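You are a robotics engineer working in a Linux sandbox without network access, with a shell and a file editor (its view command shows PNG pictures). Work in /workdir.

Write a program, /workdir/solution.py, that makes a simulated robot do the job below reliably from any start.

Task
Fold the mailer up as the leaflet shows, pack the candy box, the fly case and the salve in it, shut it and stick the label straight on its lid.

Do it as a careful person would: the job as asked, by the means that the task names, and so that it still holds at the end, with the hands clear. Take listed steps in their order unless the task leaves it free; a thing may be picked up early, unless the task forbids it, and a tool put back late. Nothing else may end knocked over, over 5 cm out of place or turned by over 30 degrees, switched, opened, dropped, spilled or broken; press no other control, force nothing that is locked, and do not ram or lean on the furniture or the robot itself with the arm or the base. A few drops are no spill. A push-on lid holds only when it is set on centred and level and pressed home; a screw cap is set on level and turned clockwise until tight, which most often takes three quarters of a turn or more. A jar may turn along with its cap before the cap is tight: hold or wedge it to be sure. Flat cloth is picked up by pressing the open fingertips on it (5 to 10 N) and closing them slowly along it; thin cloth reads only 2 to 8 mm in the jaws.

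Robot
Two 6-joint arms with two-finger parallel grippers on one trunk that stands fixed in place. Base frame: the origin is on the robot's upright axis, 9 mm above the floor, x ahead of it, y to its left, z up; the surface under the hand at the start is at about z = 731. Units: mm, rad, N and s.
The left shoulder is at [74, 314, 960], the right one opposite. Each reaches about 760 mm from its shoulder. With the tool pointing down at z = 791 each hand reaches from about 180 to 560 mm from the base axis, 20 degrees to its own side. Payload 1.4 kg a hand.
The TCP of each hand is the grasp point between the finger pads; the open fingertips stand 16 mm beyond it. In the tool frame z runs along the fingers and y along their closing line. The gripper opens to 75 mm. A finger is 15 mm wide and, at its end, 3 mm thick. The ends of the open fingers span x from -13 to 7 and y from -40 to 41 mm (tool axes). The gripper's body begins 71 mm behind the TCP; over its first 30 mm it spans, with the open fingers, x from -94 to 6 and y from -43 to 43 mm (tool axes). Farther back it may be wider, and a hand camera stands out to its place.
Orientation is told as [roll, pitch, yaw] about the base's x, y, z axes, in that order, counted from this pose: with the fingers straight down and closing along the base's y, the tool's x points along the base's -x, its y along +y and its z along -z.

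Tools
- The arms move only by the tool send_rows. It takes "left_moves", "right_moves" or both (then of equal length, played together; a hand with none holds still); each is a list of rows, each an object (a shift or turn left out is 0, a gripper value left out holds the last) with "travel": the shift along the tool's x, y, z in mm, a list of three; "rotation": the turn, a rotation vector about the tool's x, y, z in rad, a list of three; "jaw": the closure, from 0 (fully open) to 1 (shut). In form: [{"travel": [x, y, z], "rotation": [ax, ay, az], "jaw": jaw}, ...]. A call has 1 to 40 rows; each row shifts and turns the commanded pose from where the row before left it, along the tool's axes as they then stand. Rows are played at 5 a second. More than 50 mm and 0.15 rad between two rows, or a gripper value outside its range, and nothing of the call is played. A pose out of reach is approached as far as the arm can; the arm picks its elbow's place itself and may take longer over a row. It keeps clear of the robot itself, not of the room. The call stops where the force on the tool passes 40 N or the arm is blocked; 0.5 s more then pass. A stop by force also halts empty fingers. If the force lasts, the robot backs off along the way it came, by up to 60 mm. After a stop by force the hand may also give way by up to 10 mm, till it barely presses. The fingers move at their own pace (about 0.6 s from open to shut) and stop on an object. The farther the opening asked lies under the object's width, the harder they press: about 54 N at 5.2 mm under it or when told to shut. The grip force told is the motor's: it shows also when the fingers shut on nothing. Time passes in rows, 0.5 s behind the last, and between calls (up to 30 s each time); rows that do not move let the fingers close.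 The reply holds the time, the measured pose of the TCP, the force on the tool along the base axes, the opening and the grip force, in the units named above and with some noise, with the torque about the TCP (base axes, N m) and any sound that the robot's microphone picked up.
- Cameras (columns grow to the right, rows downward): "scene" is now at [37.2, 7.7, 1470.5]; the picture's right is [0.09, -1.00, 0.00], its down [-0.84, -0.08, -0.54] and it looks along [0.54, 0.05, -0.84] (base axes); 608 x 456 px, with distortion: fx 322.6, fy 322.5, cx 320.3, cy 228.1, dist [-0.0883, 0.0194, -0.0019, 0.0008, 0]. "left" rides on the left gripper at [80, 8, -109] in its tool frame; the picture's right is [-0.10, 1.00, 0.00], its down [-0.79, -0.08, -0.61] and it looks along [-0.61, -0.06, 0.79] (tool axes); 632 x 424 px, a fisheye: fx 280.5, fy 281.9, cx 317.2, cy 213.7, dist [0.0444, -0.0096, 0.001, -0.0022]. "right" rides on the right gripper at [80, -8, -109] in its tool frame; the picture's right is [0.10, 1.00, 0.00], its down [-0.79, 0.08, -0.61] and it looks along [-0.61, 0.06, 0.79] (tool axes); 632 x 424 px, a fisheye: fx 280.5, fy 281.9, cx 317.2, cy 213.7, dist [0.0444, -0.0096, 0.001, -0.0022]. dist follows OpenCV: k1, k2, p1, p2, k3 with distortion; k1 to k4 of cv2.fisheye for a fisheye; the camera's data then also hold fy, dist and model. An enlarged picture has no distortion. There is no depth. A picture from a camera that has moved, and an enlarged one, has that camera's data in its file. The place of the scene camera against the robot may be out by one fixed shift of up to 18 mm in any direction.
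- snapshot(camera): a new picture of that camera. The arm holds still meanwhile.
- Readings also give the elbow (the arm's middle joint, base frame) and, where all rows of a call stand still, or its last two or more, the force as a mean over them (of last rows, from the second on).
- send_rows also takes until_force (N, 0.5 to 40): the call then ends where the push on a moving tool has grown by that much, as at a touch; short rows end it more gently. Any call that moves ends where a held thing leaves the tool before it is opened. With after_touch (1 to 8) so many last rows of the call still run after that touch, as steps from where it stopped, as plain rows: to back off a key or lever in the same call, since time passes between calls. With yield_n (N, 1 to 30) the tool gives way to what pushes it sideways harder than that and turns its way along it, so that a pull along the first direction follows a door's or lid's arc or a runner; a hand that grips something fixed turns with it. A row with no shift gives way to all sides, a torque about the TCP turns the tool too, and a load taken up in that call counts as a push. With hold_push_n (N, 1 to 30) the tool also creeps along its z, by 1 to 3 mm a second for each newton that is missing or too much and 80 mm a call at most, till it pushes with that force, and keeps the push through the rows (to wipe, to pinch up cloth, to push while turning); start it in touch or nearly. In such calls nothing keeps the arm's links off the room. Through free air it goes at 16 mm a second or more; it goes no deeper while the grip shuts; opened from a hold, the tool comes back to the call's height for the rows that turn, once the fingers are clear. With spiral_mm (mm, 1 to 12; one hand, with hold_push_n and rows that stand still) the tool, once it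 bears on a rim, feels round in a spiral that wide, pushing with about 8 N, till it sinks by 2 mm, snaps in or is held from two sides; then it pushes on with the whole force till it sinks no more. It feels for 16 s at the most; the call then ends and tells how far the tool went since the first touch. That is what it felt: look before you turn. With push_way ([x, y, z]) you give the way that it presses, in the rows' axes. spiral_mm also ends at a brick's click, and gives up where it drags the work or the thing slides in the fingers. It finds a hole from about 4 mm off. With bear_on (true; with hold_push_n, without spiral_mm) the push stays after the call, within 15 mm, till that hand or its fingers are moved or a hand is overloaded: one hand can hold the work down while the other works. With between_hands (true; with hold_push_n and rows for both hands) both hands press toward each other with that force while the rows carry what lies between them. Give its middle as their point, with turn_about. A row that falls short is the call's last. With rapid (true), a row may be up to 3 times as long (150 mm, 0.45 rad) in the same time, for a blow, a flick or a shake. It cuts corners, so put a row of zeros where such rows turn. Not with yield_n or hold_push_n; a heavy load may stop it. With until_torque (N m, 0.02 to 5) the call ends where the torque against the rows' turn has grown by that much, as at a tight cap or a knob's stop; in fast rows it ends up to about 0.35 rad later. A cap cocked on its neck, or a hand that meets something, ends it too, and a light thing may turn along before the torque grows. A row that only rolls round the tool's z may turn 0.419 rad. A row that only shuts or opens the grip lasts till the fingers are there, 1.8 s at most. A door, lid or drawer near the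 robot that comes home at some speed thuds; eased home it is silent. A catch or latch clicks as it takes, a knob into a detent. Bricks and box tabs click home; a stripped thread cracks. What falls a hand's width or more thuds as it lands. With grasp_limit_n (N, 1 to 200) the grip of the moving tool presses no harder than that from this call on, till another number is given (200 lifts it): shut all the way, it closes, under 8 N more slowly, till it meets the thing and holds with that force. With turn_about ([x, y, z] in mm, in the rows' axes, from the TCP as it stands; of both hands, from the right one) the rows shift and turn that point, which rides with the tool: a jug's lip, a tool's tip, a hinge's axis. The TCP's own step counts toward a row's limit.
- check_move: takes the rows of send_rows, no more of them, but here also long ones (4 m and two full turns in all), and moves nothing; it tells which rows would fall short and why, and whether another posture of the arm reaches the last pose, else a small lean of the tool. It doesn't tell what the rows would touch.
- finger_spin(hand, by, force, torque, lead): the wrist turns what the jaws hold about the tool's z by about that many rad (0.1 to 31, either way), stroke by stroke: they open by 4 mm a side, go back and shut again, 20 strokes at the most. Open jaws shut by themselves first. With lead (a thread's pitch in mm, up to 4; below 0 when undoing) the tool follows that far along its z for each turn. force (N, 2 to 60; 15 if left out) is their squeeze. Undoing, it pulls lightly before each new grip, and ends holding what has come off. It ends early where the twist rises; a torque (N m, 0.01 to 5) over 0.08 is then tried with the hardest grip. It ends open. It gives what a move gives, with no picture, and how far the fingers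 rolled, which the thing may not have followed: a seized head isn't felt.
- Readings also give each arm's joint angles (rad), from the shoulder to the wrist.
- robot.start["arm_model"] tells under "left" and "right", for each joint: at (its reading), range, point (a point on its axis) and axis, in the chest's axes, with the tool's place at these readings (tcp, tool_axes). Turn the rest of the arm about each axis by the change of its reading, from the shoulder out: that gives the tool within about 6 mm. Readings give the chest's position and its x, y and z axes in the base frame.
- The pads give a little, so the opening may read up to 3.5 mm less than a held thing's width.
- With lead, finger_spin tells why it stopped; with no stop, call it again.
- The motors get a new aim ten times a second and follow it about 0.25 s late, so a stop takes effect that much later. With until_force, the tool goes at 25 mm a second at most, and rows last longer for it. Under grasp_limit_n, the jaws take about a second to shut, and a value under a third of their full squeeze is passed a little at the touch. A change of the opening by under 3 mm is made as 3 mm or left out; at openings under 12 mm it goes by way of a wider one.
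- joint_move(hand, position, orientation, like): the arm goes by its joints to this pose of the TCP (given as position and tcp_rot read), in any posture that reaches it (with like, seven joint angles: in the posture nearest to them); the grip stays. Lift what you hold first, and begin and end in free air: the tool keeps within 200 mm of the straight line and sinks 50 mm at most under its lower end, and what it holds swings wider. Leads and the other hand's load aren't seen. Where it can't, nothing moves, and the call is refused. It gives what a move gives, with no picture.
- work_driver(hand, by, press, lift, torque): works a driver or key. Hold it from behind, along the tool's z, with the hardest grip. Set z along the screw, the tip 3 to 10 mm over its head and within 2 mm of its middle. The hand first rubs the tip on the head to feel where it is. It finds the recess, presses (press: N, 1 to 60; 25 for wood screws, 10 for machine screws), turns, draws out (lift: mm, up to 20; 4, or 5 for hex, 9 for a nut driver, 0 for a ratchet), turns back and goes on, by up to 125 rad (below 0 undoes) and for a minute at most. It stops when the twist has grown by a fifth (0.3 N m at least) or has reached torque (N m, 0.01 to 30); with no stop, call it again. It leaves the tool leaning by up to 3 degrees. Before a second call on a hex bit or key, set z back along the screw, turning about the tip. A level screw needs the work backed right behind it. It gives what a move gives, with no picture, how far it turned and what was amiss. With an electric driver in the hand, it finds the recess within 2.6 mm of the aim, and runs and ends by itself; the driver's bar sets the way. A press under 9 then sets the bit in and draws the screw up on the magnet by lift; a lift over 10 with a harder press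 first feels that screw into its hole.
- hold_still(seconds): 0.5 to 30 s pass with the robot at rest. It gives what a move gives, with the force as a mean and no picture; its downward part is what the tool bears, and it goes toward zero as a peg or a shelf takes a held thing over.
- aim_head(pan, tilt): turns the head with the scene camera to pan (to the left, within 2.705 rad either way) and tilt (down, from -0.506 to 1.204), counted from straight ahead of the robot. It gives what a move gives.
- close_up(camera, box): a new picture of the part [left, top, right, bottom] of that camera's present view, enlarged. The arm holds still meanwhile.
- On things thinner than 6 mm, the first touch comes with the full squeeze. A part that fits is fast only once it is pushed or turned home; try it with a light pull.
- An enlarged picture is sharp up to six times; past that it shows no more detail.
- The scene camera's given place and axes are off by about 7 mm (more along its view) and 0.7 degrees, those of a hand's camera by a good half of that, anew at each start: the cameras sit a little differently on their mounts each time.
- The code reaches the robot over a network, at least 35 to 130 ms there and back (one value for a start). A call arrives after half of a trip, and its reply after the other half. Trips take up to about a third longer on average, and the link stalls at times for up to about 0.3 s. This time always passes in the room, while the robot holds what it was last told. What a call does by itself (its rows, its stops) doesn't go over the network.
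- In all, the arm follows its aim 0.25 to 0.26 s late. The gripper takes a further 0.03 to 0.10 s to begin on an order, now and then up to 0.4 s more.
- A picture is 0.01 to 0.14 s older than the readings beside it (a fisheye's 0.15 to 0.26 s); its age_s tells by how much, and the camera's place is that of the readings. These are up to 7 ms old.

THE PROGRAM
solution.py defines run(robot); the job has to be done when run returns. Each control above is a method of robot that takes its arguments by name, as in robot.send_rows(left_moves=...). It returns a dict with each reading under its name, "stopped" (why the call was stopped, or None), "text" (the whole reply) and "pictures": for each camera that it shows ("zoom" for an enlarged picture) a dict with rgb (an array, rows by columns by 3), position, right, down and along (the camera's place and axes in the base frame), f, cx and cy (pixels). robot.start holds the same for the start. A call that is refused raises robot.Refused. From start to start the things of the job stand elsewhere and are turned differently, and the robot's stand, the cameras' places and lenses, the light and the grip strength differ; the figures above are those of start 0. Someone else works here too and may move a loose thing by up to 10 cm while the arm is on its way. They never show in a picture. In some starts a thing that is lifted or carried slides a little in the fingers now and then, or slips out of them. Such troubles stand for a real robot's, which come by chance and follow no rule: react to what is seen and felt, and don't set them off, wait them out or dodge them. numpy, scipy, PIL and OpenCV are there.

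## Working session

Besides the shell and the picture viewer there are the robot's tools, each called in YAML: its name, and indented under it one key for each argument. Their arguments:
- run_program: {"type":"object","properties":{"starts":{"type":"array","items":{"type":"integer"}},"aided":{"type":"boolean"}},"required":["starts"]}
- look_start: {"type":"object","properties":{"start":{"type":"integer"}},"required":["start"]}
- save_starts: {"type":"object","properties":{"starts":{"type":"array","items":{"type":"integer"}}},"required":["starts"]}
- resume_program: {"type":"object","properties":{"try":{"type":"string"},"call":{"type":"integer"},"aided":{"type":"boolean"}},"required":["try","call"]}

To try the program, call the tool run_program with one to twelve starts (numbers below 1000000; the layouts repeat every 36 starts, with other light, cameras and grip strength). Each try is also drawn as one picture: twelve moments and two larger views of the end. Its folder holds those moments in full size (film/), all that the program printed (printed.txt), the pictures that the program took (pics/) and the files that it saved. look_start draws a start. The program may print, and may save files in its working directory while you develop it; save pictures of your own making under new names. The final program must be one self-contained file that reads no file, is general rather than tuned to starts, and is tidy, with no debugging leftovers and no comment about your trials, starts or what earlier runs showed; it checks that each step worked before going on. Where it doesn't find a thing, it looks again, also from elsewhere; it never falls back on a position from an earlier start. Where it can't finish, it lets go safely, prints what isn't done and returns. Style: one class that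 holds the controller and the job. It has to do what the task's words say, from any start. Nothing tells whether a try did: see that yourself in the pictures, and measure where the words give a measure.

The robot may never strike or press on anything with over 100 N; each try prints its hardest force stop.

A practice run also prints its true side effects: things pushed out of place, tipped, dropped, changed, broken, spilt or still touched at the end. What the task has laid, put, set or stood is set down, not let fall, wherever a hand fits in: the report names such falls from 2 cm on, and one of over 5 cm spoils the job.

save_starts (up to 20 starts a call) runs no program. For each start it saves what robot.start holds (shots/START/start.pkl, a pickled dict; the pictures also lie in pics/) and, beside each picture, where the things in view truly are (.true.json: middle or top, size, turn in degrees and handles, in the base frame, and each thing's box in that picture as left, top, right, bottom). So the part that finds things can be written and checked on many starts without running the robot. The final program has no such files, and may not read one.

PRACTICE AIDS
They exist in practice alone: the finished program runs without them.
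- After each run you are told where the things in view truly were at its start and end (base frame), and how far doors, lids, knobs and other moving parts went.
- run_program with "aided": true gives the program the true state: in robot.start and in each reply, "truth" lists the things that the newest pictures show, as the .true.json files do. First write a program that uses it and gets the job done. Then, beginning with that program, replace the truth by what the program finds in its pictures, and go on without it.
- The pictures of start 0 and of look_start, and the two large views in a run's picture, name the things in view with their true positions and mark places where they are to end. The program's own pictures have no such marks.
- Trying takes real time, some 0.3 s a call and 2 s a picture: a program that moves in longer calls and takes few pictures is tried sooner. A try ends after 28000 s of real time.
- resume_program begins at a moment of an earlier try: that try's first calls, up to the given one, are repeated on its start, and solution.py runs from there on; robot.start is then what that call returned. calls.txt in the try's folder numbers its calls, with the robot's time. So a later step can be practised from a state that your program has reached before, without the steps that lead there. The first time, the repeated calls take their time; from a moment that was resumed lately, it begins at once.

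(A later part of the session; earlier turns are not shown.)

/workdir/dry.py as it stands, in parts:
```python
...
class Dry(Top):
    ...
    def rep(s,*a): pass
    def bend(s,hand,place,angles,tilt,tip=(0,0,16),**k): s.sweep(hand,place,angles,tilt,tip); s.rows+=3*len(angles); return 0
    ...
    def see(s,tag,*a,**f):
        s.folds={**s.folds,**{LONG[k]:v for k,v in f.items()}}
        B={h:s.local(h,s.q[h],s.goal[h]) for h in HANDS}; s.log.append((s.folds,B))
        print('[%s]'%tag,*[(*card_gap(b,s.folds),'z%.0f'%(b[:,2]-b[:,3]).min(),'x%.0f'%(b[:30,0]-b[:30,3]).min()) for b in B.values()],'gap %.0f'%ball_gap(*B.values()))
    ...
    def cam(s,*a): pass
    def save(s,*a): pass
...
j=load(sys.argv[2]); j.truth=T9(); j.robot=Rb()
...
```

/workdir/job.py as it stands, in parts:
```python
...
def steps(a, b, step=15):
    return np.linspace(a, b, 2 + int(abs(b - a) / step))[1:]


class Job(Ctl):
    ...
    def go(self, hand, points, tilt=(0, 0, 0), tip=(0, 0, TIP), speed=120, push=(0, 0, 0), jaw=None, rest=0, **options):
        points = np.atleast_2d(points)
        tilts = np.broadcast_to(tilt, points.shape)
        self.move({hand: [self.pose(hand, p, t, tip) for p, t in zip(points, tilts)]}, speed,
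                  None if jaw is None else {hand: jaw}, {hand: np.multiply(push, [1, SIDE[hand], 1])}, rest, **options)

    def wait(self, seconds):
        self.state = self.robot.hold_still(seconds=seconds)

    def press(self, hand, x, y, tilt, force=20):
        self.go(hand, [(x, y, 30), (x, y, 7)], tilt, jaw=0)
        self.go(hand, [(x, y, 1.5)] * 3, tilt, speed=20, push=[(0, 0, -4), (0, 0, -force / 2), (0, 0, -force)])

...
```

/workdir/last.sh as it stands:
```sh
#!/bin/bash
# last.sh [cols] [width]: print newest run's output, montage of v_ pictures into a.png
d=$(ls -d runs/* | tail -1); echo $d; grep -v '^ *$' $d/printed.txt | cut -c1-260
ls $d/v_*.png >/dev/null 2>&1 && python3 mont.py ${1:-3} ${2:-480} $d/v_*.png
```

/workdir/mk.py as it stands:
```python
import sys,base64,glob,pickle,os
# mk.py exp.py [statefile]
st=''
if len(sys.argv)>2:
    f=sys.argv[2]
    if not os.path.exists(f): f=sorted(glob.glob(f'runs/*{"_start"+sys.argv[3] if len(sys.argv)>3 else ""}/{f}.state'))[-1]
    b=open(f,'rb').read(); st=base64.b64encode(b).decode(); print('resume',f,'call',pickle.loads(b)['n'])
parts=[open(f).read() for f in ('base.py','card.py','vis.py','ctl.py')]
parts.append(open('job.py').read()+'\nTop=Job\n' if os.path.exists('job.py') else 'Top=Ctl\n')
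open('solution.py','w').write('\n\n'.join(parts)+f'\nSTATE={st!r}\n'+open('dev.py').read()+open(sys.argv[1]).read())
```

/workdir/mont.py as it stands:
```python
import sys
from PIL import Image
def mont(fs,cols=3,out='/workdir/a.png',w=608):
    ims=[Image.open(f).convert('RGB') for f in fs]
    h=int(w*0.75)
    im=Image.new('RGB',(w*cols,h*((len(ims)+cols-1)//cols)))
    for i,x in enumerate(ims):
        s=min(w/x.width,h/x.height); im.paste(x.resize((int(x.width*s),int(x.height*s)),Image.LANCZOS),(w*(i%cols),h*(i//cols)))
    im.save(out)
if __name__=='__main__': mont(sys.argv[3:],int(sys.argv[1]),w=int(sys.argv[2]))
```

View /workdir/a.png

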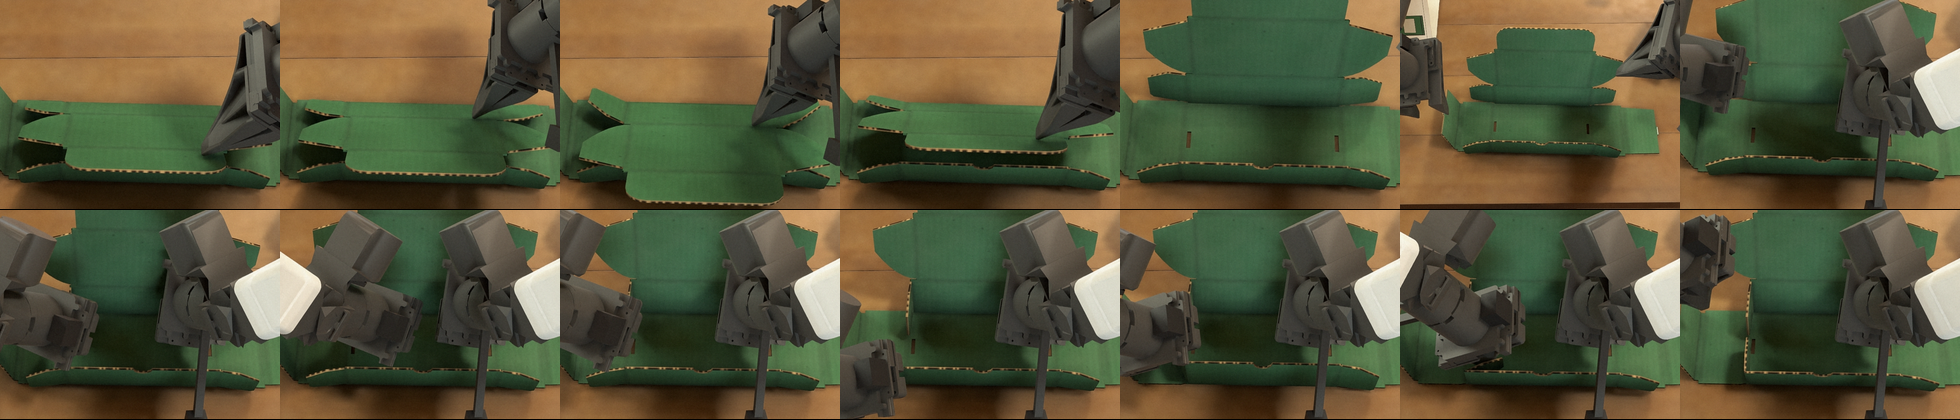

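```bash
cd /workdir
cat > e.py <<'E'
def exp(j):
    L,R='left','right'
    j.see('s',130,F=77,B=77,Lfe=88,Lbe=88,Li=74)
    H=(0,14,33); j.go(R,(15,33,15),H); H=(0,22,33); j.press(R,15,45,H)
    def chain(lo,ab,r): return np.array([0,93.3+62*np.cos(np.radians(lo))+r*np.cos(np.radians(ab)),62*np.sin(np.radians(lo))+r*np.sin(np.radians(ab))])
    g=chain(0,75,38)
    j.go(L,[g+(-20,15,60),g],(0,15,20),jaw=50)
    j.go(L,g,(0,15,20),jaw=0,rest=3)
    an=steps(0,65)
    j.bend(L,lambda a: chain(a,min(75+a/3,90),38),an,[(0,max(15-a/3,0),22) for a in an],force=3,most=6); j.wait(2); j.see('pull',130,Lo=65,Li=25)
    j.go(L,chain(30,80,38),(0,10,22)); j.go(L,chain(30,80,38),(0,10,22),jaw=46)
    j.go(L,[chain(30,80,85),chain(30,80,85)+(0,45,0)],(0,15,25)); j.see('rel',130,Lo=30,Li=45)
    j.save('a')
    j.go(L,chain(30,75,40)+(0,14,0),(0,15,28),(0,-26,16))
    for lo,ga,w,ti in [(35,55,46,15),(50,70,46,15),(75,85,46,15),(90,95,46,15),(90,115,42,12),(90,135,34,8),(90,155,22,4)]:
        j.go(L,chain(lo,lo+ga,38),(0,ti,28),(0,-w/2-1,16),speed=50,jaw=w); j.rep(L); j.see('r%d_%d'%(lo,ga),110,(0,70,40),Lo=lo,Li=ga)
    j.save('b'); j.cam(L,'c')
    j.go(L,(0,89.5,18),(0,0,28),speed=30); j.rep(L); j.see('low',110,(0,70,40))
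    j.go(L,(0,89.5,18),(0,0,28),jaw=0,rest=5); j.rep(L); j.see('sq',110,(0,70,40)); j.cam(L,'c')
    j.go(L,(0,89.5,18),(0,0,28),jaw=35,rest=3); j.see('open',110,(0,70,40)); j.cam(L,'c')
E
python3 dry.py e.py runs/031_start29/b.state;  python3 mk.py e.py runs/031_start29/b.state
```

```text
[s] (68, 'left inner', 11, 'z118', 'x-51') (11, 'front', 21, 'z15', 'x-158') gap 114
[pull] (4, 'left inner', 11, 'z120', 'x-150') (9, 'right front ear', 21, 'z14', 'x-158') gap 126
[rel] (70, 'left inner', 11, 'z139', 'x-155') (9, 'right front ear', 21, 'z14', 'x-158') gap 240
[r35_55] (20, 'left inner', 11, 'z91', 'x-159') (9, 'right front ear', 21, 'z14', 'x-158') gap 195
[r50_70] (27, 'left inner', 11, 'z97', 'x-159') (9, 'right front ear', 21, 'z14', 'x-158') gap 170
[r75_85] (22, 'left inner', 11, 'z90', 'x-159') (9, 'right front ear', 21, 'z14', 'x-158') gap 130
[r90_95] (10, 'left top', 11, 'z76', 'x-159') (9, 'right front ear', 21, 'z14', 'x-158') gap 108
[r90_115] (0, 'left top', 11, 'z65', 'x-159') (9, 'right front ear', 21, 'z14', 'x-158') gap 100
[r90_135] (-7, 'left inner', 11, 'z57', 'x-159') (9, 'right front ear', 21, 'z14', 'x-158') gap 92
[r90_155] (-10, 'left inner', 11, 'z51', 'x-159') (9, 'right front ear', 21, 'z14', 'x-158') gap 81
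[low] (-9, 'left inner', 15, 'z42', 'x-159') (9, 'right front ear', 21, 'z14', 'x-158') gap 65
[sq] (-9, 'left inner', 15, 'z42', 'x-159') (9, 'right front ear', 21, 'z14', 'x-158') gap 65
[open] (-9, 'left inner', 15, 'z42', 'x-159') (9, 'right front ear', 21, 'z14', 'x-158') gap 65
time 30.8
resume runs/031_start29/b.state call 213
```

resume_program:
  try: "031_start29"
  call: 213
  aided: true

```text
start 29: the program ran to its end; ended at 349 s after 42 calls; force stops 0; side effects: gift mailer is still touched; gift mailer left inner is still touched; picture: runs/032_start29/film.png
truly, at the start (base frame, mm): mailer middle [408.0, -18.0, 734.0], turned -73.0 degrees; candy box middle [336.0, 391.0, 741.0], turned 1.0 degrees; mailer inside top [412.0, -16.0, 735.0], turned -73.0 degrees; fly case middle [482.0, 298.0, 741.0], turned -116.0 degrees; salve middle [434.0, 437.0, 741.0], turned -89.0 degrees; label middle [574.0, -238.0, 807.0], turned -118.0 degrees; mailer left inner wall middle [354.0, 161.0, 734.0], turned to -0.0 degrees (shut 90.0, open 0.0); mailer left wall top middle [363.0, 131.0, 734.0], turned to -0.0 degrees (shut 90.0, open 0.0); mailer left outer wall middle [372.0, 100.0, 734.0], turned to -0.0 degrees (shut 90.0, open 0.0); mailer left front ear middle [300.0, 67.0, 734.0], turned to -0.0 degrees (shut 90.0, open 0.0); mailer left back ear middle [451.0, 113.0, 734.0], turned to 0.0 degrees (shut 90.0, open 0.0); mailer left lid wing middle [531.0, 128.0, 734.0], turned to 0.0 degrees (shut 90.0, open 0.0); mailer right front ear middle [365.0, -148.0, 734.0], turned to -0.0 degrees (shut 90.0, open 0.0); mailer right inner wall middle [462.0, -196.0, 734.0], turned to -0.0 degrees (shut 90.0, open 0.0);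 mailer right wall top middle [453.0, -166.0, 734.0], turned to -0.0 degrees (shut 90.0, open 0.0); mailer front wall middle [331.0, -41.0, 734.0], turned to 0.0 degrees (shut 90.0, open 0.0)
truly, at the end (base frame, mm): mailer middle [420.0, 0.0, 734.0], turned -87.0 degrees; candy box middle [336.0, 391.0, 741.0], turned 1.0 degrees; mailer inside top [424.0, 1.0, 735.0], turned -87.0 degrees; fly case middle [482.0, 298.0, 741.0], turned -116.0 degrees; salve middle [434.0, 437.0, 741.0], turned -89.0 degrees; label middle [574.0, -238.0, 807.0], turned -118.0 degrees; mailer left outer wall middle [415.0, 94.0, 763.0], turned to 90.1 degrees (shut 90.0, open 0.0); mailer left inner wall middle [416.0, 79.0, 771.0], turned to 121.2 degrees (shut 90.0, open 0.0); mailer left wall top middle [415.0, 91.0, 794.0], turned to 37.7 degrees (shut 90.0, open 0.0); mailer left back ear middle [448.0, 92.0, 764.0], turned to 89.6 degrees (shut 90.0, open 0.0); mailer left front ear middle [380.0, 89.0, 765.0], turned to 89.6 degrees (shut 90.0, open 0.0); mailer back wall middle [475.0, 3.0, 763.0], turned to 82.3 degrees (shut 90.0, open 0.0); mailer right outer wall middle [426.0, -122.0, 734.0], turned to 0.1 degrees (shut 90.0, open 0.0); mailer right back ear middle [485.0, -108.0, 760.0], turned to -9.8 degrees (shut 90.0, open 0.0); mailer front wall middle [363.0, -3.0, 762.0], turned to 77.7 degrees (shut 90.0, open 0.0); mailer right front ear middle [366.0, -115.0, 760.0], turned to -7.1 degrees (shut 90.0, open 0.0)
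truly, parts that move: mailer left inner wall turns from 90 (shut) to 0 (open) degrees: -0 at the start, -0 to 126.4 on the way, 121.2 at the end; mailer left wall top turns from 90 (shut) to 0 (open) degrees: -0 at the start, -10.8 to 47.6 on the way, 37.7 at the end; mailer left outer wall turns from 90 (shut) to 0 (open) degrees: -0 at the start, -0 to 93.4 on the way, 90.1 at the end; mailer left front ear turns from 90 (shut) to 0 (open) degrees: -0 at the start, -7.1 to 153.5 on the way, 89.6 at the end; mailer left back ear turns from 90 (shut) to 0 (open) degrees: 0 at the start, -14.5 to 149.1 on the way, 89.6 at the end; mailer left lid wing turns from 90 (shut) to 0 (open) degrees: 0 at the start, 0 to 0.1 on the way, 0.1 at the end; mailer right front ear turns from 90 (shut) to 0 (open) degrees: -0 at the start, -7.1 to -0 on the way, -7.1 at the end; mailer right inner wall turns from 90 (shut) to 0 (open) degrees: -0 at the start, -0 to -0 on the way, -0 at the end
```

```bash
cd /workdir && ./last.sh 6 320
```

```text
runs/032_start29
[s] t=306 [422.0, 2.0, 734.0] -87.0 0 F=77 B=77 Lfe=90 Lbe=87 Lt=4 Li=69 Rfe=-7 Rbe=-10
    bend 13 f=3.0 lag -0.2 [-1.7  0.6  0.5]
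    bend 26 f=3.0 lag 0.9 [-1.4  1.5  0. ]
    bend 39 f=3.1 lag -0.3 [-2.4  1.1  1.6]
    bend 52 f=3.1 lag 0.1 [-2.2  1.3  1.6]
    bend 65 f=3.1 lag -1.7 [-2.1 -0.6  2.8]
    bend 65 f=2.9 lag -0.9 [-2.   0.2  2.6]
[pull] t=325 [420.0, 0.0, 734.0] -87.0 0 F=77 B=77 Lfe=90 Lbe=87 Lo=65 Lt=1 Li=24 Rbe=-10
[rel] t=328 [420.0, 0.0, 734.0] -87.0 0 F=77 B=77 lid=-1 Lt=3 Li=54 Rfe=-7 Rbe=-10
SAVED a call 231
    left tip [ -1.4 167.4  66.3] goal [ -0.  167.3  67.4] F [-2.8  1.6  0.3] w 46.1 dq [ -3. -12.  10.  -8.  -6.  -8.]
[r35_55] t=331 [420.0, 0.0, 734.0] -87.0 0 F=77 B=77 Lfe=90 Lbe=87 Lo=32 Lt=5 Li=62 Rfe=-7 Rbe=-10
    left tip [ -1.4 139.1  72.9] goal [ -0.  137.3  74.2] F [-3.4  2.2  0.1] w 46.1 dq [ -3. -13.  12.  -6.   1.  -9.]
[r50_70] t=333 [420.0, 0.0, 734.0] -87.0 0 F=77 B=77 Lfe=90 Lbe=87 Lo=46 Lt=7 Li=76 Rbe=-10
    left tip [  0.2 100.1  66.7] goal [-0.  96.8 66.7] F [-2.2  2.5  1.3] w 46.1 dq [ -9. -19.  17.   4.  -3. -13.]
[r75_85] t=335 [420.0, 0.0, 734.0] -87.0 0 F=77 B=77 Lfe=90 Lbe=87 Lo=63 Lt=10 Li=95 Rbe=-10
    left tip [ 1.3 80.4 54.7] goal [-0.  78.6 52.5] F [-2.6  2.4  1.5] w 46.4 dq [ -4. -21.  12.  10.   5. -11.]
[r90_95] t=336 [420.0, 0.0, 734.0] -87.0 0 F=77 B=77 Lfe=90 Lbe=92 Lo=76 Lt=10 Li=103 Rbe=-10
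    left tip [ 2.  76.4 51. ] goal [-0.  80.4 41.4] F [-0.9  0.7  3.6] w 42.5 dq [ -5. -36.   4.  -1. -21.   5.]
[r90_115] t=338 [420.0, 0.0, 734.0] -87.0 0 F=77 B=78 Lfe=90 Lbe=103 Lo=84 Lt=9 Li=105 Rbe=-10
    left tip [ 2.6 74.4 49.5] goal [-0.  84.3 32.6] F [-5.1  2.3  7.1] w 37.8 dq [ -3. -52.  -4.  12. -39.  17.]
[r90_135] t=339 [420.0, 0.0, 734.0] -87.0 0 F=77 B=80 Lfe=90 Lbe=116 Lo=90 Lt=-5 Li=118 Rbe=-10
    left tip [ 2.5 72.7 48.3] goal [-0.  89.2 26.7] F [-7.   4.1 13.1] w 34.9 dq [ -4. -66.   2.  -2. -69.  24.]
[r90_155] t=340 [420.0, 0.0, 734.0] -87.0 0 F=77 B=82 Lfe=106 Lbe=123 Lo=93 Lt=-11 Li=123 Rbe=-10
SAVED b call 246
    left tip [ 2.1 71.7 47.4] goal [-0.  89.5 18. ] F [-9.9  9.9 19.8] w 34.2 dq [-11. -91.   0.  20. -91.  18.]
[low] t=341 [420.0, 0.0, 734.0] -87.0 0 F=77 B=83 Lfe=105 Lbe=122 Lo=93 Lt=-2 Li=117 Rbe=-10
    left tip [ 4.7 86.4 40.9] goal [-0.  89.5 18. ] F [-5.2  3.3 15.1] w 10.8 dq [ -1. -69.  -9.  41.   3.   5.]
[sq] t=347 [420.0, 0.0, 734.0] -87.0 0 F=78 B=82 Lfe=90 Lbe=90 Lo=90 Lt=45 Li=126 Rbe=-10
[open] t=349 [420.0, 0.0, 734.0] -87.0 0 F=78 B=82 Lfe=90 Lbe=90 Lo=90 Lt=38 Li=121 Rfe=-7 Rbe=-10
```

View /workdir/a.png

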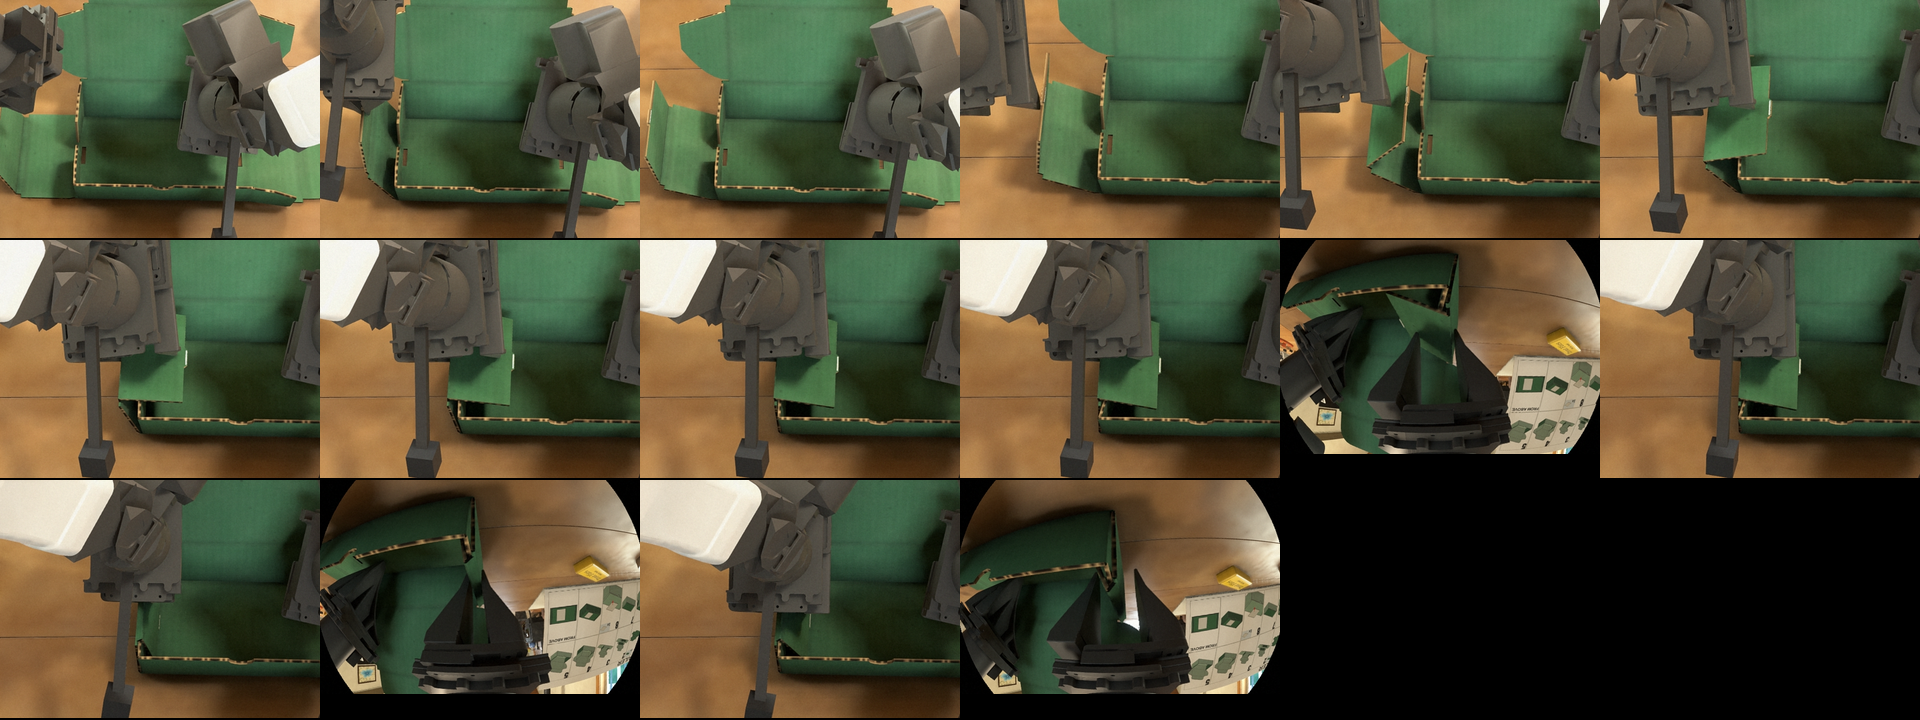

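```bash
cd /workdir && cat > e.py <<'E'
def exp(j):
    L,R='left','right'
    S=lambda t: (j.rep(L),j.see(t,110,(0,70,40)))
    T=(0,0,28)
    j.go(L,(0,86,40),T,jaw=0,rest=3); S('sq')
    j.go(L,(0,88,35),T,jaw=22)
    j.go(L,(0,88,14),T,speed=30); S('low')
    j.go(L,(0,90,14),T,jaw=0,rest=5); S('sq'); j.cam(L,'c')
    j.go(L,(0,90,14),T,push=(0,0,-20),rest=5); S('down'); j.cam(L,'c')
    j.go(L,(0,90,14),T)
    j.go(L,(0,89.5,14),T,jaw=35,rest=3); S('open'); j.cam(L,'c')
    j.save('a')
E
python3 mk.py e.py runs/032_start29/b.state
```

```text
resume runs/032_start29/b.state call 246
```

resume_program:
  try: "032_start29"
  call: 246
  aided: true

```text
start 29: the program ran to its end; ended at 352 s after 15 calls; force stops 0; side effects: gift mailer is still touched; gift mailer left inner is still touched; picture: runs/033_start29/film.png
truly, at the start (base frame, mm): mailer middle [408.0, -18.0, 734.0], turned -73.0 degrees; candy box middle [336.0, 391.0, 741.0], turned 1.0 degrees; mailer inside top [412.0, -16.0, 735.0], turned -73.0 degrees; fly case middle [482.0, 298.0, 741.0], turned -116.0 degrees; salve middle [434.0, 437.0, 741.0], turned -89.0 degrees; label middle [574.0, -238.0, 807.0], turned -118.0 degrees; mailer left inner wall middle [354.0, 161.0, 734.0], turned to -0.0 degrees (shut 90.0, open 0.0); mailer left wall top middle [363.0, 131.0, 734.0], turned to -0.0 degrees (shut 90.0, open 0.0); mailer left outer wall middle [372.0, 100.0, 734.0], turned to -0.0 degrees (shut 90.0, open 0.0); mailer left front ear middle [300.0, 67.0, 734.0], turned to -0.0 degrees (shut 90.0, open 0.0); mailer left back ear middle [451.0, 113.0, 734.0], turned to 0.0 degrees (shut 90.0, open 0.0); mailer left lid wing middle [531.0,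 128.0, 734.0], turned to 0.0 degrees (shut 90.0, open 0.0); mailer right front ear middle [365.0, -148.0, 734.0], turned to -0.0 degrees (shut 90.0, open 0.0); mailer right inner wall middle [462.0, -196.0, 734.0], turned to -0.0 degrees (shut 90.0, open 0.0); mailer right wall top middle [453.0, -166.0, 734.0], turned to -0.0 degrees (shut 90.0, open 0.0); mailer front wall middle [331.0, -41.0, 734.0], turned to 0.0 degrees (shut 90.0, open 0.0)
truly, at the end (base frame, mm): mailer middle [420.0, 0.0, 734.0], turned -87.0 degrees; candy box middle [336.0, 391.0, 741.0], turned 1.0 degrees; mailer inside top [424.0, 1.0, 735.0], turned -87.0 degrees; fly case middle [482.0, 298.0, 741.0], turned -116.0 degrees; salve middle [434.0, 437.0, 741.0], turned -89.0 degrees; label middle [574.0, -238.0, 807.0], turned -118.0 degrees; mailer left inner wall middle [416.0, 77.0, 772.0], turned to 113.6 degrees (shut 90.0, open 0.0); mailer left outer wall middle [415.0, 94.0, 763.0], turned to 89.2 degrees (shut 90.0, open 0.0); mailer left wall top middle [415.0, 92.0, 794.0], turned to 39.4 degrees (shut 90.0, open 0.0); mailer left front ear middle [380.0, 89.0, 765.0], turned to 89.2 degrees (shut 90.0, open 0.0); mailer back wall middle [475.0, 3.0, 763.0], turned to 82.3 degrees (shut 90.0, open 0.0); mailer right outer wall middle [427.0, -122.0, 734.0], turned to 0.9 degrees (shut 90.0, open 0.0); mailer right back ear middle [485.0, -108.0, 760.0], turned to -9.8 degrees (shut 90.0, open 0.0); mailer front wall middle [363.0, -3.0, 762.0], turned to 78.2 degrees (shut 90.0, open 0.0); mailer left lid wing middle [482.0, 107.0, 841.0], turned to 0.1 degrees (shut 90.0, open 0.0); mailer right front ear middle [366.0, -115.0, 760.0], turned to -7.1 degrees (shut 90.0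, open 0.0)
truly, parts that move: mailer left inner wall turns from 90 (shut) to 0 (open) degrees: -0 at the start, -0 to 132.8 on the way, 113.6 at the end; mailer left wall top turns from 90 (shut) to 0 (open) degrees: -0 at the start, -10.8 to 54.6 on the way, 39.4 at the end; mailer left outer wall turns from 90 (shut) to 0 (open) degrees: -0 at the start, -0 to 93.4 on the way, 89.2 at the end; mailer left front ear turns from 90 (shut) to 0 (open) degrees: -0 at the start, -0 to 105.6 on the way, 89.2 at the end; mailer left back ear turns from 90 (shut) to 0 (open) degrees: 0 at the start, 0 to 123 on the way, 89.3 at the end; mailer left lid wing turns from 90 (shut) to 0 (open) degrees: 0 at the start, 0 to 0.1 on the way, 0.1 at the end; mailer right front ear turns from 90 (shut) to 0 (open) degrees: -0 at the start, -7.1 to -0 on the way, -7.1 at the end; mailer right inner wall turns from 90 (shut) to 0 (open) degrees: -0 at the start, -0 to -0 on the way, -0 at the end
```

```bash
cd /workdir && ./last.sh 4 400
```

```text
runs/033_start29
    left tip [ 2.  71.2 52.9] goal [-0. 86. 40.] F [-3.7  5.1 -1. ] w 33.5 dq [ -9. -24.  16. -35. -73.  11.]
[sq] t=341 [420.0, 0.0, 735.0] -87.0 1 F=77 B=82 Lfe=104 Lbe=120 Lo=93 Lt=-9 Li=123 Rbe=-10 Ro=1
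    left tip [ 2.9 74.8 47.3] goal [-0. 88. 14.] F [-9.6  4.5 23.5] w 31.3 dq [   1. -100.  -26.   70.  -49.   25.]
[low] t=344 [420.0, 0.0, 734.0] -87.0 0 F=77 B=82 Lfe=102 Lbe=112 Lo=93 Lt=-10 Li=127 Rbe=-10 Ro=1
    left tip [ 3.4 85.  46.6] goal [-0. 90. 14.] F [-7.8  3.2 21.3] w 14.8 dq [  5. -86. -26.  86.  -5.  19.]
[sq] t=346 [420.0, 0.0, 734.0] -87.0 0 F=77 B=82 Lfe=90 Lbe=91 Lo=90 Lt=19 Li=132 Rbe=-10 Ro=1
    left tip [ 7.4 82.7 48. ] goal [-0. 90. 14.] F [-5.2  0.9 35.4] w 8.3 dq [   6. -179.  -83.  -73.   40.    8.]
[down] t=348 [420.0, 0.0, 734.0] -87.0 0 F=78 B=82 Lfe=90 Lbe=90 Lo=91 Lt=52 Li=124 Rbe=-10 Ro=1
    left tip [ 6.7 84.2 28.6] goal [-0.  89.5 14. ] F [-1.6  0.4  3.2] w 35.3 dq [  4. -28.  -3.  14.  -6.  -5.]
[open] t=352 [420.0, 0.0, 734.0] -87.0 0 F=78 B=82 Lfe=89 Lbe=89 Lo=89 Lt=39 Li=114 Rbe=-10 Ro=1
SAVED a call 261
```

```bash
cd /workdir && cat > e.py <<'E'
def exp(j):
    L,R='left','right'
    S=lambda t,**f: (j.rep(L),j.see(t,110,(0,70,40),**f))
    def chain(lo,ab,r,off=0):
        lo,ab=np.radians([lo,ab])
        return np.array([0,93.3+62*np.cos(lo)+r*np.cos(ab)+off*np.sin(ab),62*np.sin(lo)+r*np.sin(ab)-off*np.cos(ab)])
    g=chain(0,75,38)
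    j.go(L,[g+(-20,15,60),g],(0,15,20),jaw=50)
    j.go(L,g,(0,15,20),jaw=0,rest=3)
    an=steps(0,94,20)
    j.bend(L,lambda a: chain(a,min(75+a/3,90),38),an,[(0,max(15-a/3,0),22) for a in an],force=3,most=5); j.wait(4); S('pull',Lo=90,Li=0)
    j.go(L,chain(55,80,38),(0,10,22)); j.go(L,chain(55,80,38),(0,10,22),jaw=30)
    j.go(L,[chain(55,80,80),chain(55,80,80)+(0,50,0)],(0,15,25)); S('rel',Lo=50,Li=30)
    j.save('a')
    j.go(L,chain(50,75,40,14),(0,15,28),(0,-27,16),jaw=54)
    for lo,ga,r,w,ti in [(60,35,38,54,15),(80,45,38,54,15),(92,55,40,54,15),(92,80,43,54,15),(92,100,45,54,15),(92,120,46,48,10),(91,135,46,40,5),(90,150,46,30,0)]:
        j.go(L,chain(lo,lo+ga,r,4),(0,ti,28),(0,-w/2,16),speed=50,jaw=w); S('r%d_%d'%(lo,ga),Lo=lo,Li=ga)
    j.save('b'); j.cam(L,'c')
    j.go(L,(0,89.5,18),(0,0,28),speed=30,jaw=0,rest=8); S('sq'); j.cam(L,'c')
    j.go(L,(0,89.5,18),(0,0,28),jaw=35,rest=3); S('open'); j.cam(L,'c')
    j.save('c')
E
python3 mk.py e.py runs/031_start29/b.state
```

```text
resume runs/031_start29/b.state call 213
```

resume_program:
  try: "031_start29"
  call: 213
  aided: true

```text
start 29: the program ran to its end; ended at 345 s after 38 calls; force stops 0; side effects: gift mailer is still touched; gift mailer left inner is still touched; picture: runs/034_start29/film.png
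truly, at the start (base frame, mm): mailer middle [408.0, -18.0, 734.0], turned -73.0 degrees; candy box middle [336.0, 391.0, 741.0], turned 1.0 degrees; mailer inside top [412.0, -16.0, 735.0], turned -73.0 degrees; fly case middle [482.0, 298.0, 741.0], turned -116.0 degrees; salve middle [434.0, 437.0, 741.0], turned -89.0 degrees; label middle [574.0, -238.0, 807.0], turned -118.0 degrees; mailer left inner wall middle [354.0, 161.0, 734.0], turned to -0.0 degrees (shut 90.0, open 0.0); mailer left wall top middle [363.0, 131.0, 734.0], turned to -0.0 degrees (shut 90.0, open 0.0); mailer left outer wall middle [372.0, 100.0, 734.0], turned to -0.0 degrees (shut 90.0, open 0.0); mailer left front ear middle [300.0, 67.0, 734.0], turned to -0.0 degrees (shut 90.0, open 0.0); mailer left back ear middle [451.0, 113.0, 734.0], turned to 0.0 degrees (shut 90.0, open 0.0); mailer left lid wing middle [531.0, 128.0, 734.0], turned to 0.0 degrees (shut 90.0, open 0.0); mailer right front ear middle [365.0, -148.0, 734.0], turned to -0.0 degrees (shut 90.0, open 0.0); mailer right inner wall middle [462.0, -196.0, 734.0], turned to -0.0 degrees (shut 90.0, open 0.0); mailer right wall top middle [453.0, -166.0, 734.0], turned to -0.0 degrees (shut 90.0, open 0.0); mailer front wall middle [331.0, -41.0, 734.0], turned to 0.0 degrees (shut 90.0, open 0.0)
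truly, at the end (base frame, mm): mailer middle [422.0, 2.0, 734.0], turned -87.0 degrees; candy box middle [336.0, 391.0, 741.0], turned 1.0 degrees; mailer inside top [426.0, 2.0, 735.0], turned -87.0 degrees; fly case middle [482.0, 298.0, 741.0], turned -116.0 degrees; salve middle [434.0, 437.0, 741.0], turned -89.0 degrees; label middle [574.0, -238.0, 807.0], turned -118.0 degrees; mailer left inner wall middle [418.0, 79.0, 772.0], turned to 112.6 degrees (shut 90.0, open 0.0); mailer left outer wall middle [417.0, 96.0, 763.0], turned to 89.2 degrees (shut 90.0, open 0.0); mailer left wall top middle [417.0, 94.0, 794.0], turned to 40.0 degrees (shut 90.0, open 0.0); mailer left front ear middle [382.0, 90.0, 765.0], turned to 89.3 degrees (shut 90.0, open 0.0); mailer left back ear middle [453.0, 94.0, 765.0], turned to 89.2 degrees (shut 90.0, open 0.0); mailer back wall middle [480.0, 6.0, 762.0], turned to 77.3 degrees (shut 90.0, open 0.0); mailer front wall middle [365.0, -1.0, 762.0], turned to 77.8 degrees (shut 90.0, open 0.0); mailer right outer wall middle [429.0, -120.0, 734.0], turned to 0.1 degrees (shut 90.0, open 0.0); mailer right back ear middle [490.0, -106.0, 760.0], turned to -9.8 degrees (shut 90.0, open 0.0); mailer left lid wing middle [493.0, 110.0, 839.0], turned to 0.1 degrees (shut 90.0, open 0.0)
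truly, parts that move: mailer left inner wall turns from 90 (shut) to 0 (open) degrees: -0 at the start, -2.8 to 130.2 on the way, 112.6 at the end; mailer left wall top turns from 90 (shut) to 0 (open) degrees: -0 at the start, -0 to 55.7 on the way, 40 at the end; mailer left outer wall turns from 90 (shut) to 0 (open) degrees: -0 at the start, -0 to 91.8 on the way, 89.2 at the end; mailer left front ear turns from 90 (shut) to 0 (open) degrees: -0 at the start, -0 to 96.9 on the way, 89.3 at the end; mailer left back ear turns from 90 (shut) to 0 (open) degrees: 0 at the start, 0 to 96.5 on the way, 89.2 at the end; mailer left lid wing turns from 90 (shut) to 0 (open) degrees: 0 at the start, 0 to 0.1 on the way, 0.1 at the end; mailer right front ear turns from 90 (shut) to 0 (open) degrees: -0 at the start, -7.1 to -0 on the way, -7.1 at the end; mailer right inner wall turns from 90 (shut) to 0 (open) degrees: -0 at the start, -0 to -0 on the way, -0 at the end
```

```bash
cd /workdir && ./last.sh 5 340 | cut -c1-110
```

```text
runs/034_start29
    bend 19 f=3.0 lag 0.6 [0.8 2.5 0.6]
    bend 38 f=3.1 lag -1.6 [-0.5  0.8  3.2]
    bend 56 f=2.9 lag -1.3 [0.3 0.2 2.8]
    bend 75 f=2.7 lag -0.5 [1.1 0.1 2.3]
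    bend 94 f=2.6 lag 3.0 [-0.6  2.9  1.4]
    bend 94 f=3.1 lag 1.8 [0.7 1.6 2.3]
    left tip [  1.3  90.5 102.4] goal [-0.  89.  99.8] F [-0.6  3.6  1.3] w 2.2 dq [-19. -13.   7.  44.  41. -
[pull] t=322 [422.0, 2.0, 734.0] -87.0 0 F=77 B=77 Lfe=97 Lbe=96 Lo=92 Lt=1 Li=-3 Rbe=-10
    left tip [ -0.9 194.4 130.5] goal [  0.  192.8 129.6] F [ 2.8 -0.2 -0.1] w 29.9 dq [  1.  10. -12.   1.   
[rel] t=326 [422.0, 2.0, 734.0] -87.0 0 F=77 B=77 lid=-2 Lt=3 Li=24 Rfe=-7 Rbe=-10
SAVED a call 227
    left tip [ -1.9 153.1  82.5] goal [ -0.  151.1  84.9] F [-2.3  2.6  0.3] w 54.0 dq [ -7. -11.  14. -10.  -
[r60_35] t=329 [422.0, 2.0, 734.0] -87.0 0 F=77 B=77 Lfe=90 Lbe=87 Lo=60 Lt=4 Li=29 Rbe=-10
    left tip [ -1.3 112.9  87.4] goal [ -0.  111.6  87.5] F [-3.3  3.   1.1] w 54.0 dq [ -3. -16.  12.  -5.  -
[r80_45] t=331 [422.0, 2.0, 734.0] -87.0 0 F=77 B=77 Lfe=90 Lbe=87 Lo=81 Lt=6 Li=39 Rbe=-10
    left tip [ 1.1 87.7 80.8] goal [-0.  85.8 80.1] F [-4.2  4.2  0.1] w 54.0 dq [ -5. -14.   5.  17.   2.  -9
[r92_55] t=332 [422.0, 2.0, 734.0] -87.0 0 F=77 B=77 Lfe=90 Lbe=90 Lo=90 Lt=8 Li=52 Rbe=-10
    left tip [ 1.8 76.8 66.5] goal [-0.  75.2 64.9] F [-2.4  2.2  2.4] w 54.0 dq [ -8. -15.   2.  21.  -3. -11
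[r92_80] t=334 [422.0, 2.0, 734.0] -87.0 0 F=77 B=77 Lfe=90 Lbe=90 Lo=90 Lt=12 Li=73 Rbe=-10
    left tip [ 2.7 72.1 54. ] goal [-0.  72.4 49.5] F [-0.2  0.5  3.1] w 54.0 dq [ -6. -23. -12.  12.  -4. -11
[r92_100] t=335 [422.0, 2.0, 734.0] -87.0 0 F=77 B=77 Lfe=90 Lbe=90 Lo=90 Lt=13 Li=89 Rbe=-10
    left tip [ 3.6 70.3 42.6] goal [-0.  73.6 36.8] F [-3.1  1.5  1.5] w 48.2 dq [ -6. -26.  11. -25. -16.   4
[r92_120] t=336 [422.0, 2.0, 734.0] -87.0 0 F=77 B=77 Lfe=90 Lbe=90 Lo=90 Lt=14 Li=104 Rbe=-10
    left tip [ 4.1 76.8 35.7] goal [-0.  77.3 29.9] F [0.4 0.7 1.9] w 39.6 dq [ -3. -23.  -0.  -1.   6.   7.]
[r91_135] t=338 [422.0, 2.0, 734.0] -87.0 0 F=77 B=77 Lfe=89 Lbe=89 Lo=89 Lt=12 Li=124 Rbe=-10
    left tip [ 4.1 78.4 32.8] goal [-0.  81.8 24.2] F [-4.3  2.5  3.6] w 29.9 dq [ -1. -33.   8. -14.  -1.  11
[r90_150] t=339 [422.0, 2.0, 734.0] -87.0 0 F=77 B=77 Lfe=90 Lbe=90 Lo=90 Lt=14 Li=130 Rbe=-10
SAVED b call 244
    left tip [ 5.3 89.8 30.6] goal [-0.  89.5 18. ] F [0.  0.  7.6] w 7.9 dq [  5. -38. -26.  43.  30.  11.]
[sq] t=342 [422.0, 2.0, 734.0] -87.0 0 F=78 B=77 Lfe=90 Lbe=90 Lo=90 Lt=56 Li=124 Rbe=-10
    left tip [ 5.8 84.5 26.9] goal [-0.  89.5 18. ] F [-0.9 -0.9  3.4] w 35.3 dq [  6. -30. -17.   8.   8.  11
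[open] t=344 [422.0, 2.0, 734.0] -87.0 0 F=78 B=77 Lfe=89 Lbe=89 Lo=89 Lt=40 Li=113 Rbe=-10
SAVED c call 251
```

```bash
cd /workdir
cat > e.py <<'E'
def exp(j):
    L,R='left','right'
    S=lambda t,**f: (j.rep(L),j.see(t,110,(0,70,40),**f))
    j.go(L,(0,89.5,22),(0,0,28),speed=30,jaw=0,rest=8); S('sq')
    j.go(R,[(15,45,15),(-10,60,100),(-30,200,120)],(0,22,33))
    for t in (0,-10,-20,-30,-38):
        j.go(L,(3,89.5,26),(0,t,28),speed=30,push=(0,0,-12),rest=3); S('t%d'%t)
    j.cam(L,'c')
    j.go(L,(3,89.5,26),(0,-20,28),speed=100,jaw=50,rest=3); S('open'); j.cam(L,'c')
    j.go(L,(3,89.5,26),(0,0,28)); S('open')
    j.save('a')
E
python3 mk.py e.py runs/034_start29/c.state
```

```text
resume runs/034_start29/c.state call 251
```

resume_program:
  try: "034_start29"
  call: 251
  aided: true

```text
start 29: the program ran to its end; ended at 366 s after 19 calls; force stops 0; side effects: gift mailer left side is still touched; gift mailer left inner is still touched; picture: runs/035_start29/film.png
truly, at the start (base frame, mm): mailer middle [408.0, -18.0, 734.0], turned -73.0 degrees; candy box middle [336.0, 391.0, 741.0], turned 1.0 degrees; mailer inside top [412.0, -16.0, 735.0], turned -73.0 degrees; fly case middle [482.0, 298.0, 741.0], turned -116.0 degrees; salve middle [434.0, 437.0, 741.0], turned -89.0 degrees; label middle [574.0, -238.0, 807.0], turned -118.0 degrees; mailer left inner wall middle [354.0, 161.0, 734.0], turned to -0.0 degrees (shut 90.0, open 0.0); mailer left wall top middle [363.0, 131.0, 734.0], turned to -0.0 degrees (shut 90.0, open 0.0); mailer left outer wall middle [372.0, 100.0, 734.0], turned to -0.0 degrees (shut 90.0, open 0.0); mailer left front ear middle [300.0, 67.0, 734.0], turned to -0.0 degrees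 (shut 90.0, open 0.0); mailer left back ear middle [451.0, 113.0, 734.0], turned to 0.0 degrees (shut 90.0, open 0.0); mailer left lid wing middle [531.0, 128.0, 734.0], turned to 0.0 degrees (shut 90.0, open 0.0); mailer right front ear middle [365.0, -148.0, 734.0], turned to -0.0 degrees (shut 90.0, open 0.0); mailer right inner wall middle [462.0, -196.0, 734.0], turned to -0.0 degrees (shut 90.0, open 0.0); mailer right wall top middle [453.0, -166.0, 734.0], turned to -0.0 degrees (shut 90.0, open 0.0); mailer front wall middle [331.0, -41.0, 734.0], turned to 0.0 degrees (shut 90.0, open 0.0)
truly, at the end (base frame, mm): mailer middle [419.0, 20.0, 734.0], turned -89.0 degrees; candy box middle [336.0, 391.0, 741.0], turned 1.0 degrees; mailer inside top [423.0, 20.0, 735.0], turned -89.0 degrees; fly case middle [482.0, 298.0, 741.0], turned -116.0 degrees; salve middle [434.0, 437.0, 741.0], turned -89.0 degrees; label middle [574.0, -238.0, 807.0], turned -118.0 degrees; mailer left inner wall middle [417.0, 93.0, 780.0], turned to 100.5 degrees (shut 90.0, open 0.0); mailer left outer wall middle [416.0, 116.0, 763.0], turned to 85.8 degrees (shut 90.0, open 0.0); mailer left wall top middle [416.0, 116.0, 795.0], turned to 33.4 degrees (shut 90.0, open 0.0); mailer left front ear middle [382.0, 110.0, 765.0], turned to 88.4 degrees (shut 90.0, open 0.0); mailer left back ear middle [451.0, 112.0, 765.0], turned to 88.4 degrees (shut 90.0, open 0.0); mailer front wall middle [362.0, 19.0, 762.0], turned to 79.9 degrees (shut 90.0, open 0.0); mailer back wall middle [475.0, 22.0, 763.0], turned to 79.9 degrees (shut 90.0, open 0.0); mailer left lid wing middle [487.0, 125.0, 841.0], turned to 0.1 degrees (shut 90.0, open 0.0); mailer lid middle [490.0,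 22.0, 840.0], turned to -0.7 degrees (shut 90.0, open 0.0); mailer right inner wall middle [423.0, -166.0, 734.0], turned to 0.0 degrees (shut 90.0, open 0.0)
truly, parts that move: mailer left inner wall turns from 90 (shut) to 0 (open) degrees: -0 at the start, -2.8 to 130.2 on the way, 100.5 at the end; mailer left wall top turns from 90 (shut) to 0 (open) degrees: -0 at the start, -0 to 63.6 on the way, 33.4 at the end; mailer left outer wall turns from 90 (shut) to 0 (open) degrees: -0 at the start, -0 to 91.8 on the way, 85.8 at the end; mailer left front ear turns from 90 (shut) to 0 (open) degrees: -0 at the start, -0 to 96.9 on the way, 88.4 at the end; mailer left back ear turns from 90 (shut) to 0 (open) degrees: 0 at the start, 0 to 96.5 on the way, 88.4 at the end; mailer left lid wing turns from 90 (shut) to 0 (open) degrees: 0 at the start, 0 to 0.1 on the way, 0.1 at the end; mailer right front ear turns from 90 (shut) to 0 (open) degrees: -0 at the start, -7.1 to -0 on the way, -7.1 at the end; mailer right inner wall turns from 90 (shut) to 0 (open) degrees: -0 at the start, -0 to -0 on the way, 0 at the end
```

```bash
cd /workdir && ./last.sh 5 340 | cut -c1-130
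```

```text
runs/035_start29
    left tip [ 5.4 89.3 27.4] goal [-0.  89.5 22. ] F [ 1.5 -1.6  0.5] w 7.9 dq [  1.   3.  -7. -12.  14.   1.]
[sq] t=347 [422.0, 2.0, 734.0] -87.0 0 F=78 B=78 Lfe=90 Lbe=90 Lo=90 Lt=56 Li=123 Rbe=-10
    left tip [ 3.4 90.9 27.3] goal [ 3.  89.5 26. ] F [-1.8  0.9  7.9] w 7.9 dq [  2. -50. -36. -80.  30.   3.]
[t0] t=352 [420.0, 3.0, 734.0] -87.0 1 F=79 B=79 lid=-2 Lfe=90 Lbe=90 Lo=90 Lt=57 Li=122
    left tip [10.3 73.6 27.1] goal [ 3.  89.5 26. ] F [-2.1  4.5 11.8] w 8.6 dq [ -14.  -77.  -27. -112.  -31.   39.]
[t-10] t=355 [430.0, -17.0, 734.0] -86.0 0 F=79 B=79 lid=-2 Lfe=90 Lbe=90 Lo=90 Lt=59 Li=121 Rfe=-7
    left tip [16.2 47.8 29. ] goal [ 3.  89.5 26. ] F [-1.2  4.2 12.2] w 9.4 dq [ -16.  -91.  -35. -125.  -89.   53.]
[t-20] t=357 [437.0, -43.0, 735.0] -86.0 1 F=79 B=79 lid=-2 Lfe=90 Lbe=90 Lo=90 Lt=60 Li=120 Rfe=-7
    left tip [18.9 35.  30.6] goal [ 3.  89.5 26. ] F [-2.3  5.6 16.1] w 13.0 dq [ -14. -109.  -45. -103.  -99.   49.]
[t-30] t=359 [442.0, -57.0, 735.0] -85.0 1 F=80 B=80 lid=-2 Lfe=90 Lbe=90 Lo=90 Lt=62 Li=118 Rfe=-7
    left tip [19.6 28.6 28. ] goal [ 3.  89.5 26. ] F [-3.5  6.2 16.4] w 17.3 dq [ -11. -121.  -47.  -95.  -99.   37.]
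[t-38] t=361 [444.0, -66.0, 734.0] -84.0 0 F=80 B=80 lid=-2 Lfe=90 Lbe=90 Lo=90 Lt=64 Li=116 Rfe=-7
    left tip [ 0.9 92.6 23.3] goal [ 3.  89.5 26. ] F [ 0.9 -1.8 -2.5] w 50.0 dq [ 1. 13.  3.  4.  4.  8.]
[open] t=364 [417.0, 13.0, 735.0] -88.0 1 F=80 B=80 lid=-1 Lfe=89 Lbe=89 Lo=88 Lt=41 Li=108
    left tip [ 2.5 91.  25. ] goal [ 3.  89.5 26. ] F [ 2.  -1.2 -1.1] w 50.0 dq [ 2. 14. -7. 11.  6.  4.]
[open] t=366 [419.0, 20.0, 734.0] -89.0 0 F=80 B=80 lid=-1 Lfe=88 Lbe=88 Lo=86 Lt=33 Li=100
SAVED a call 270
```

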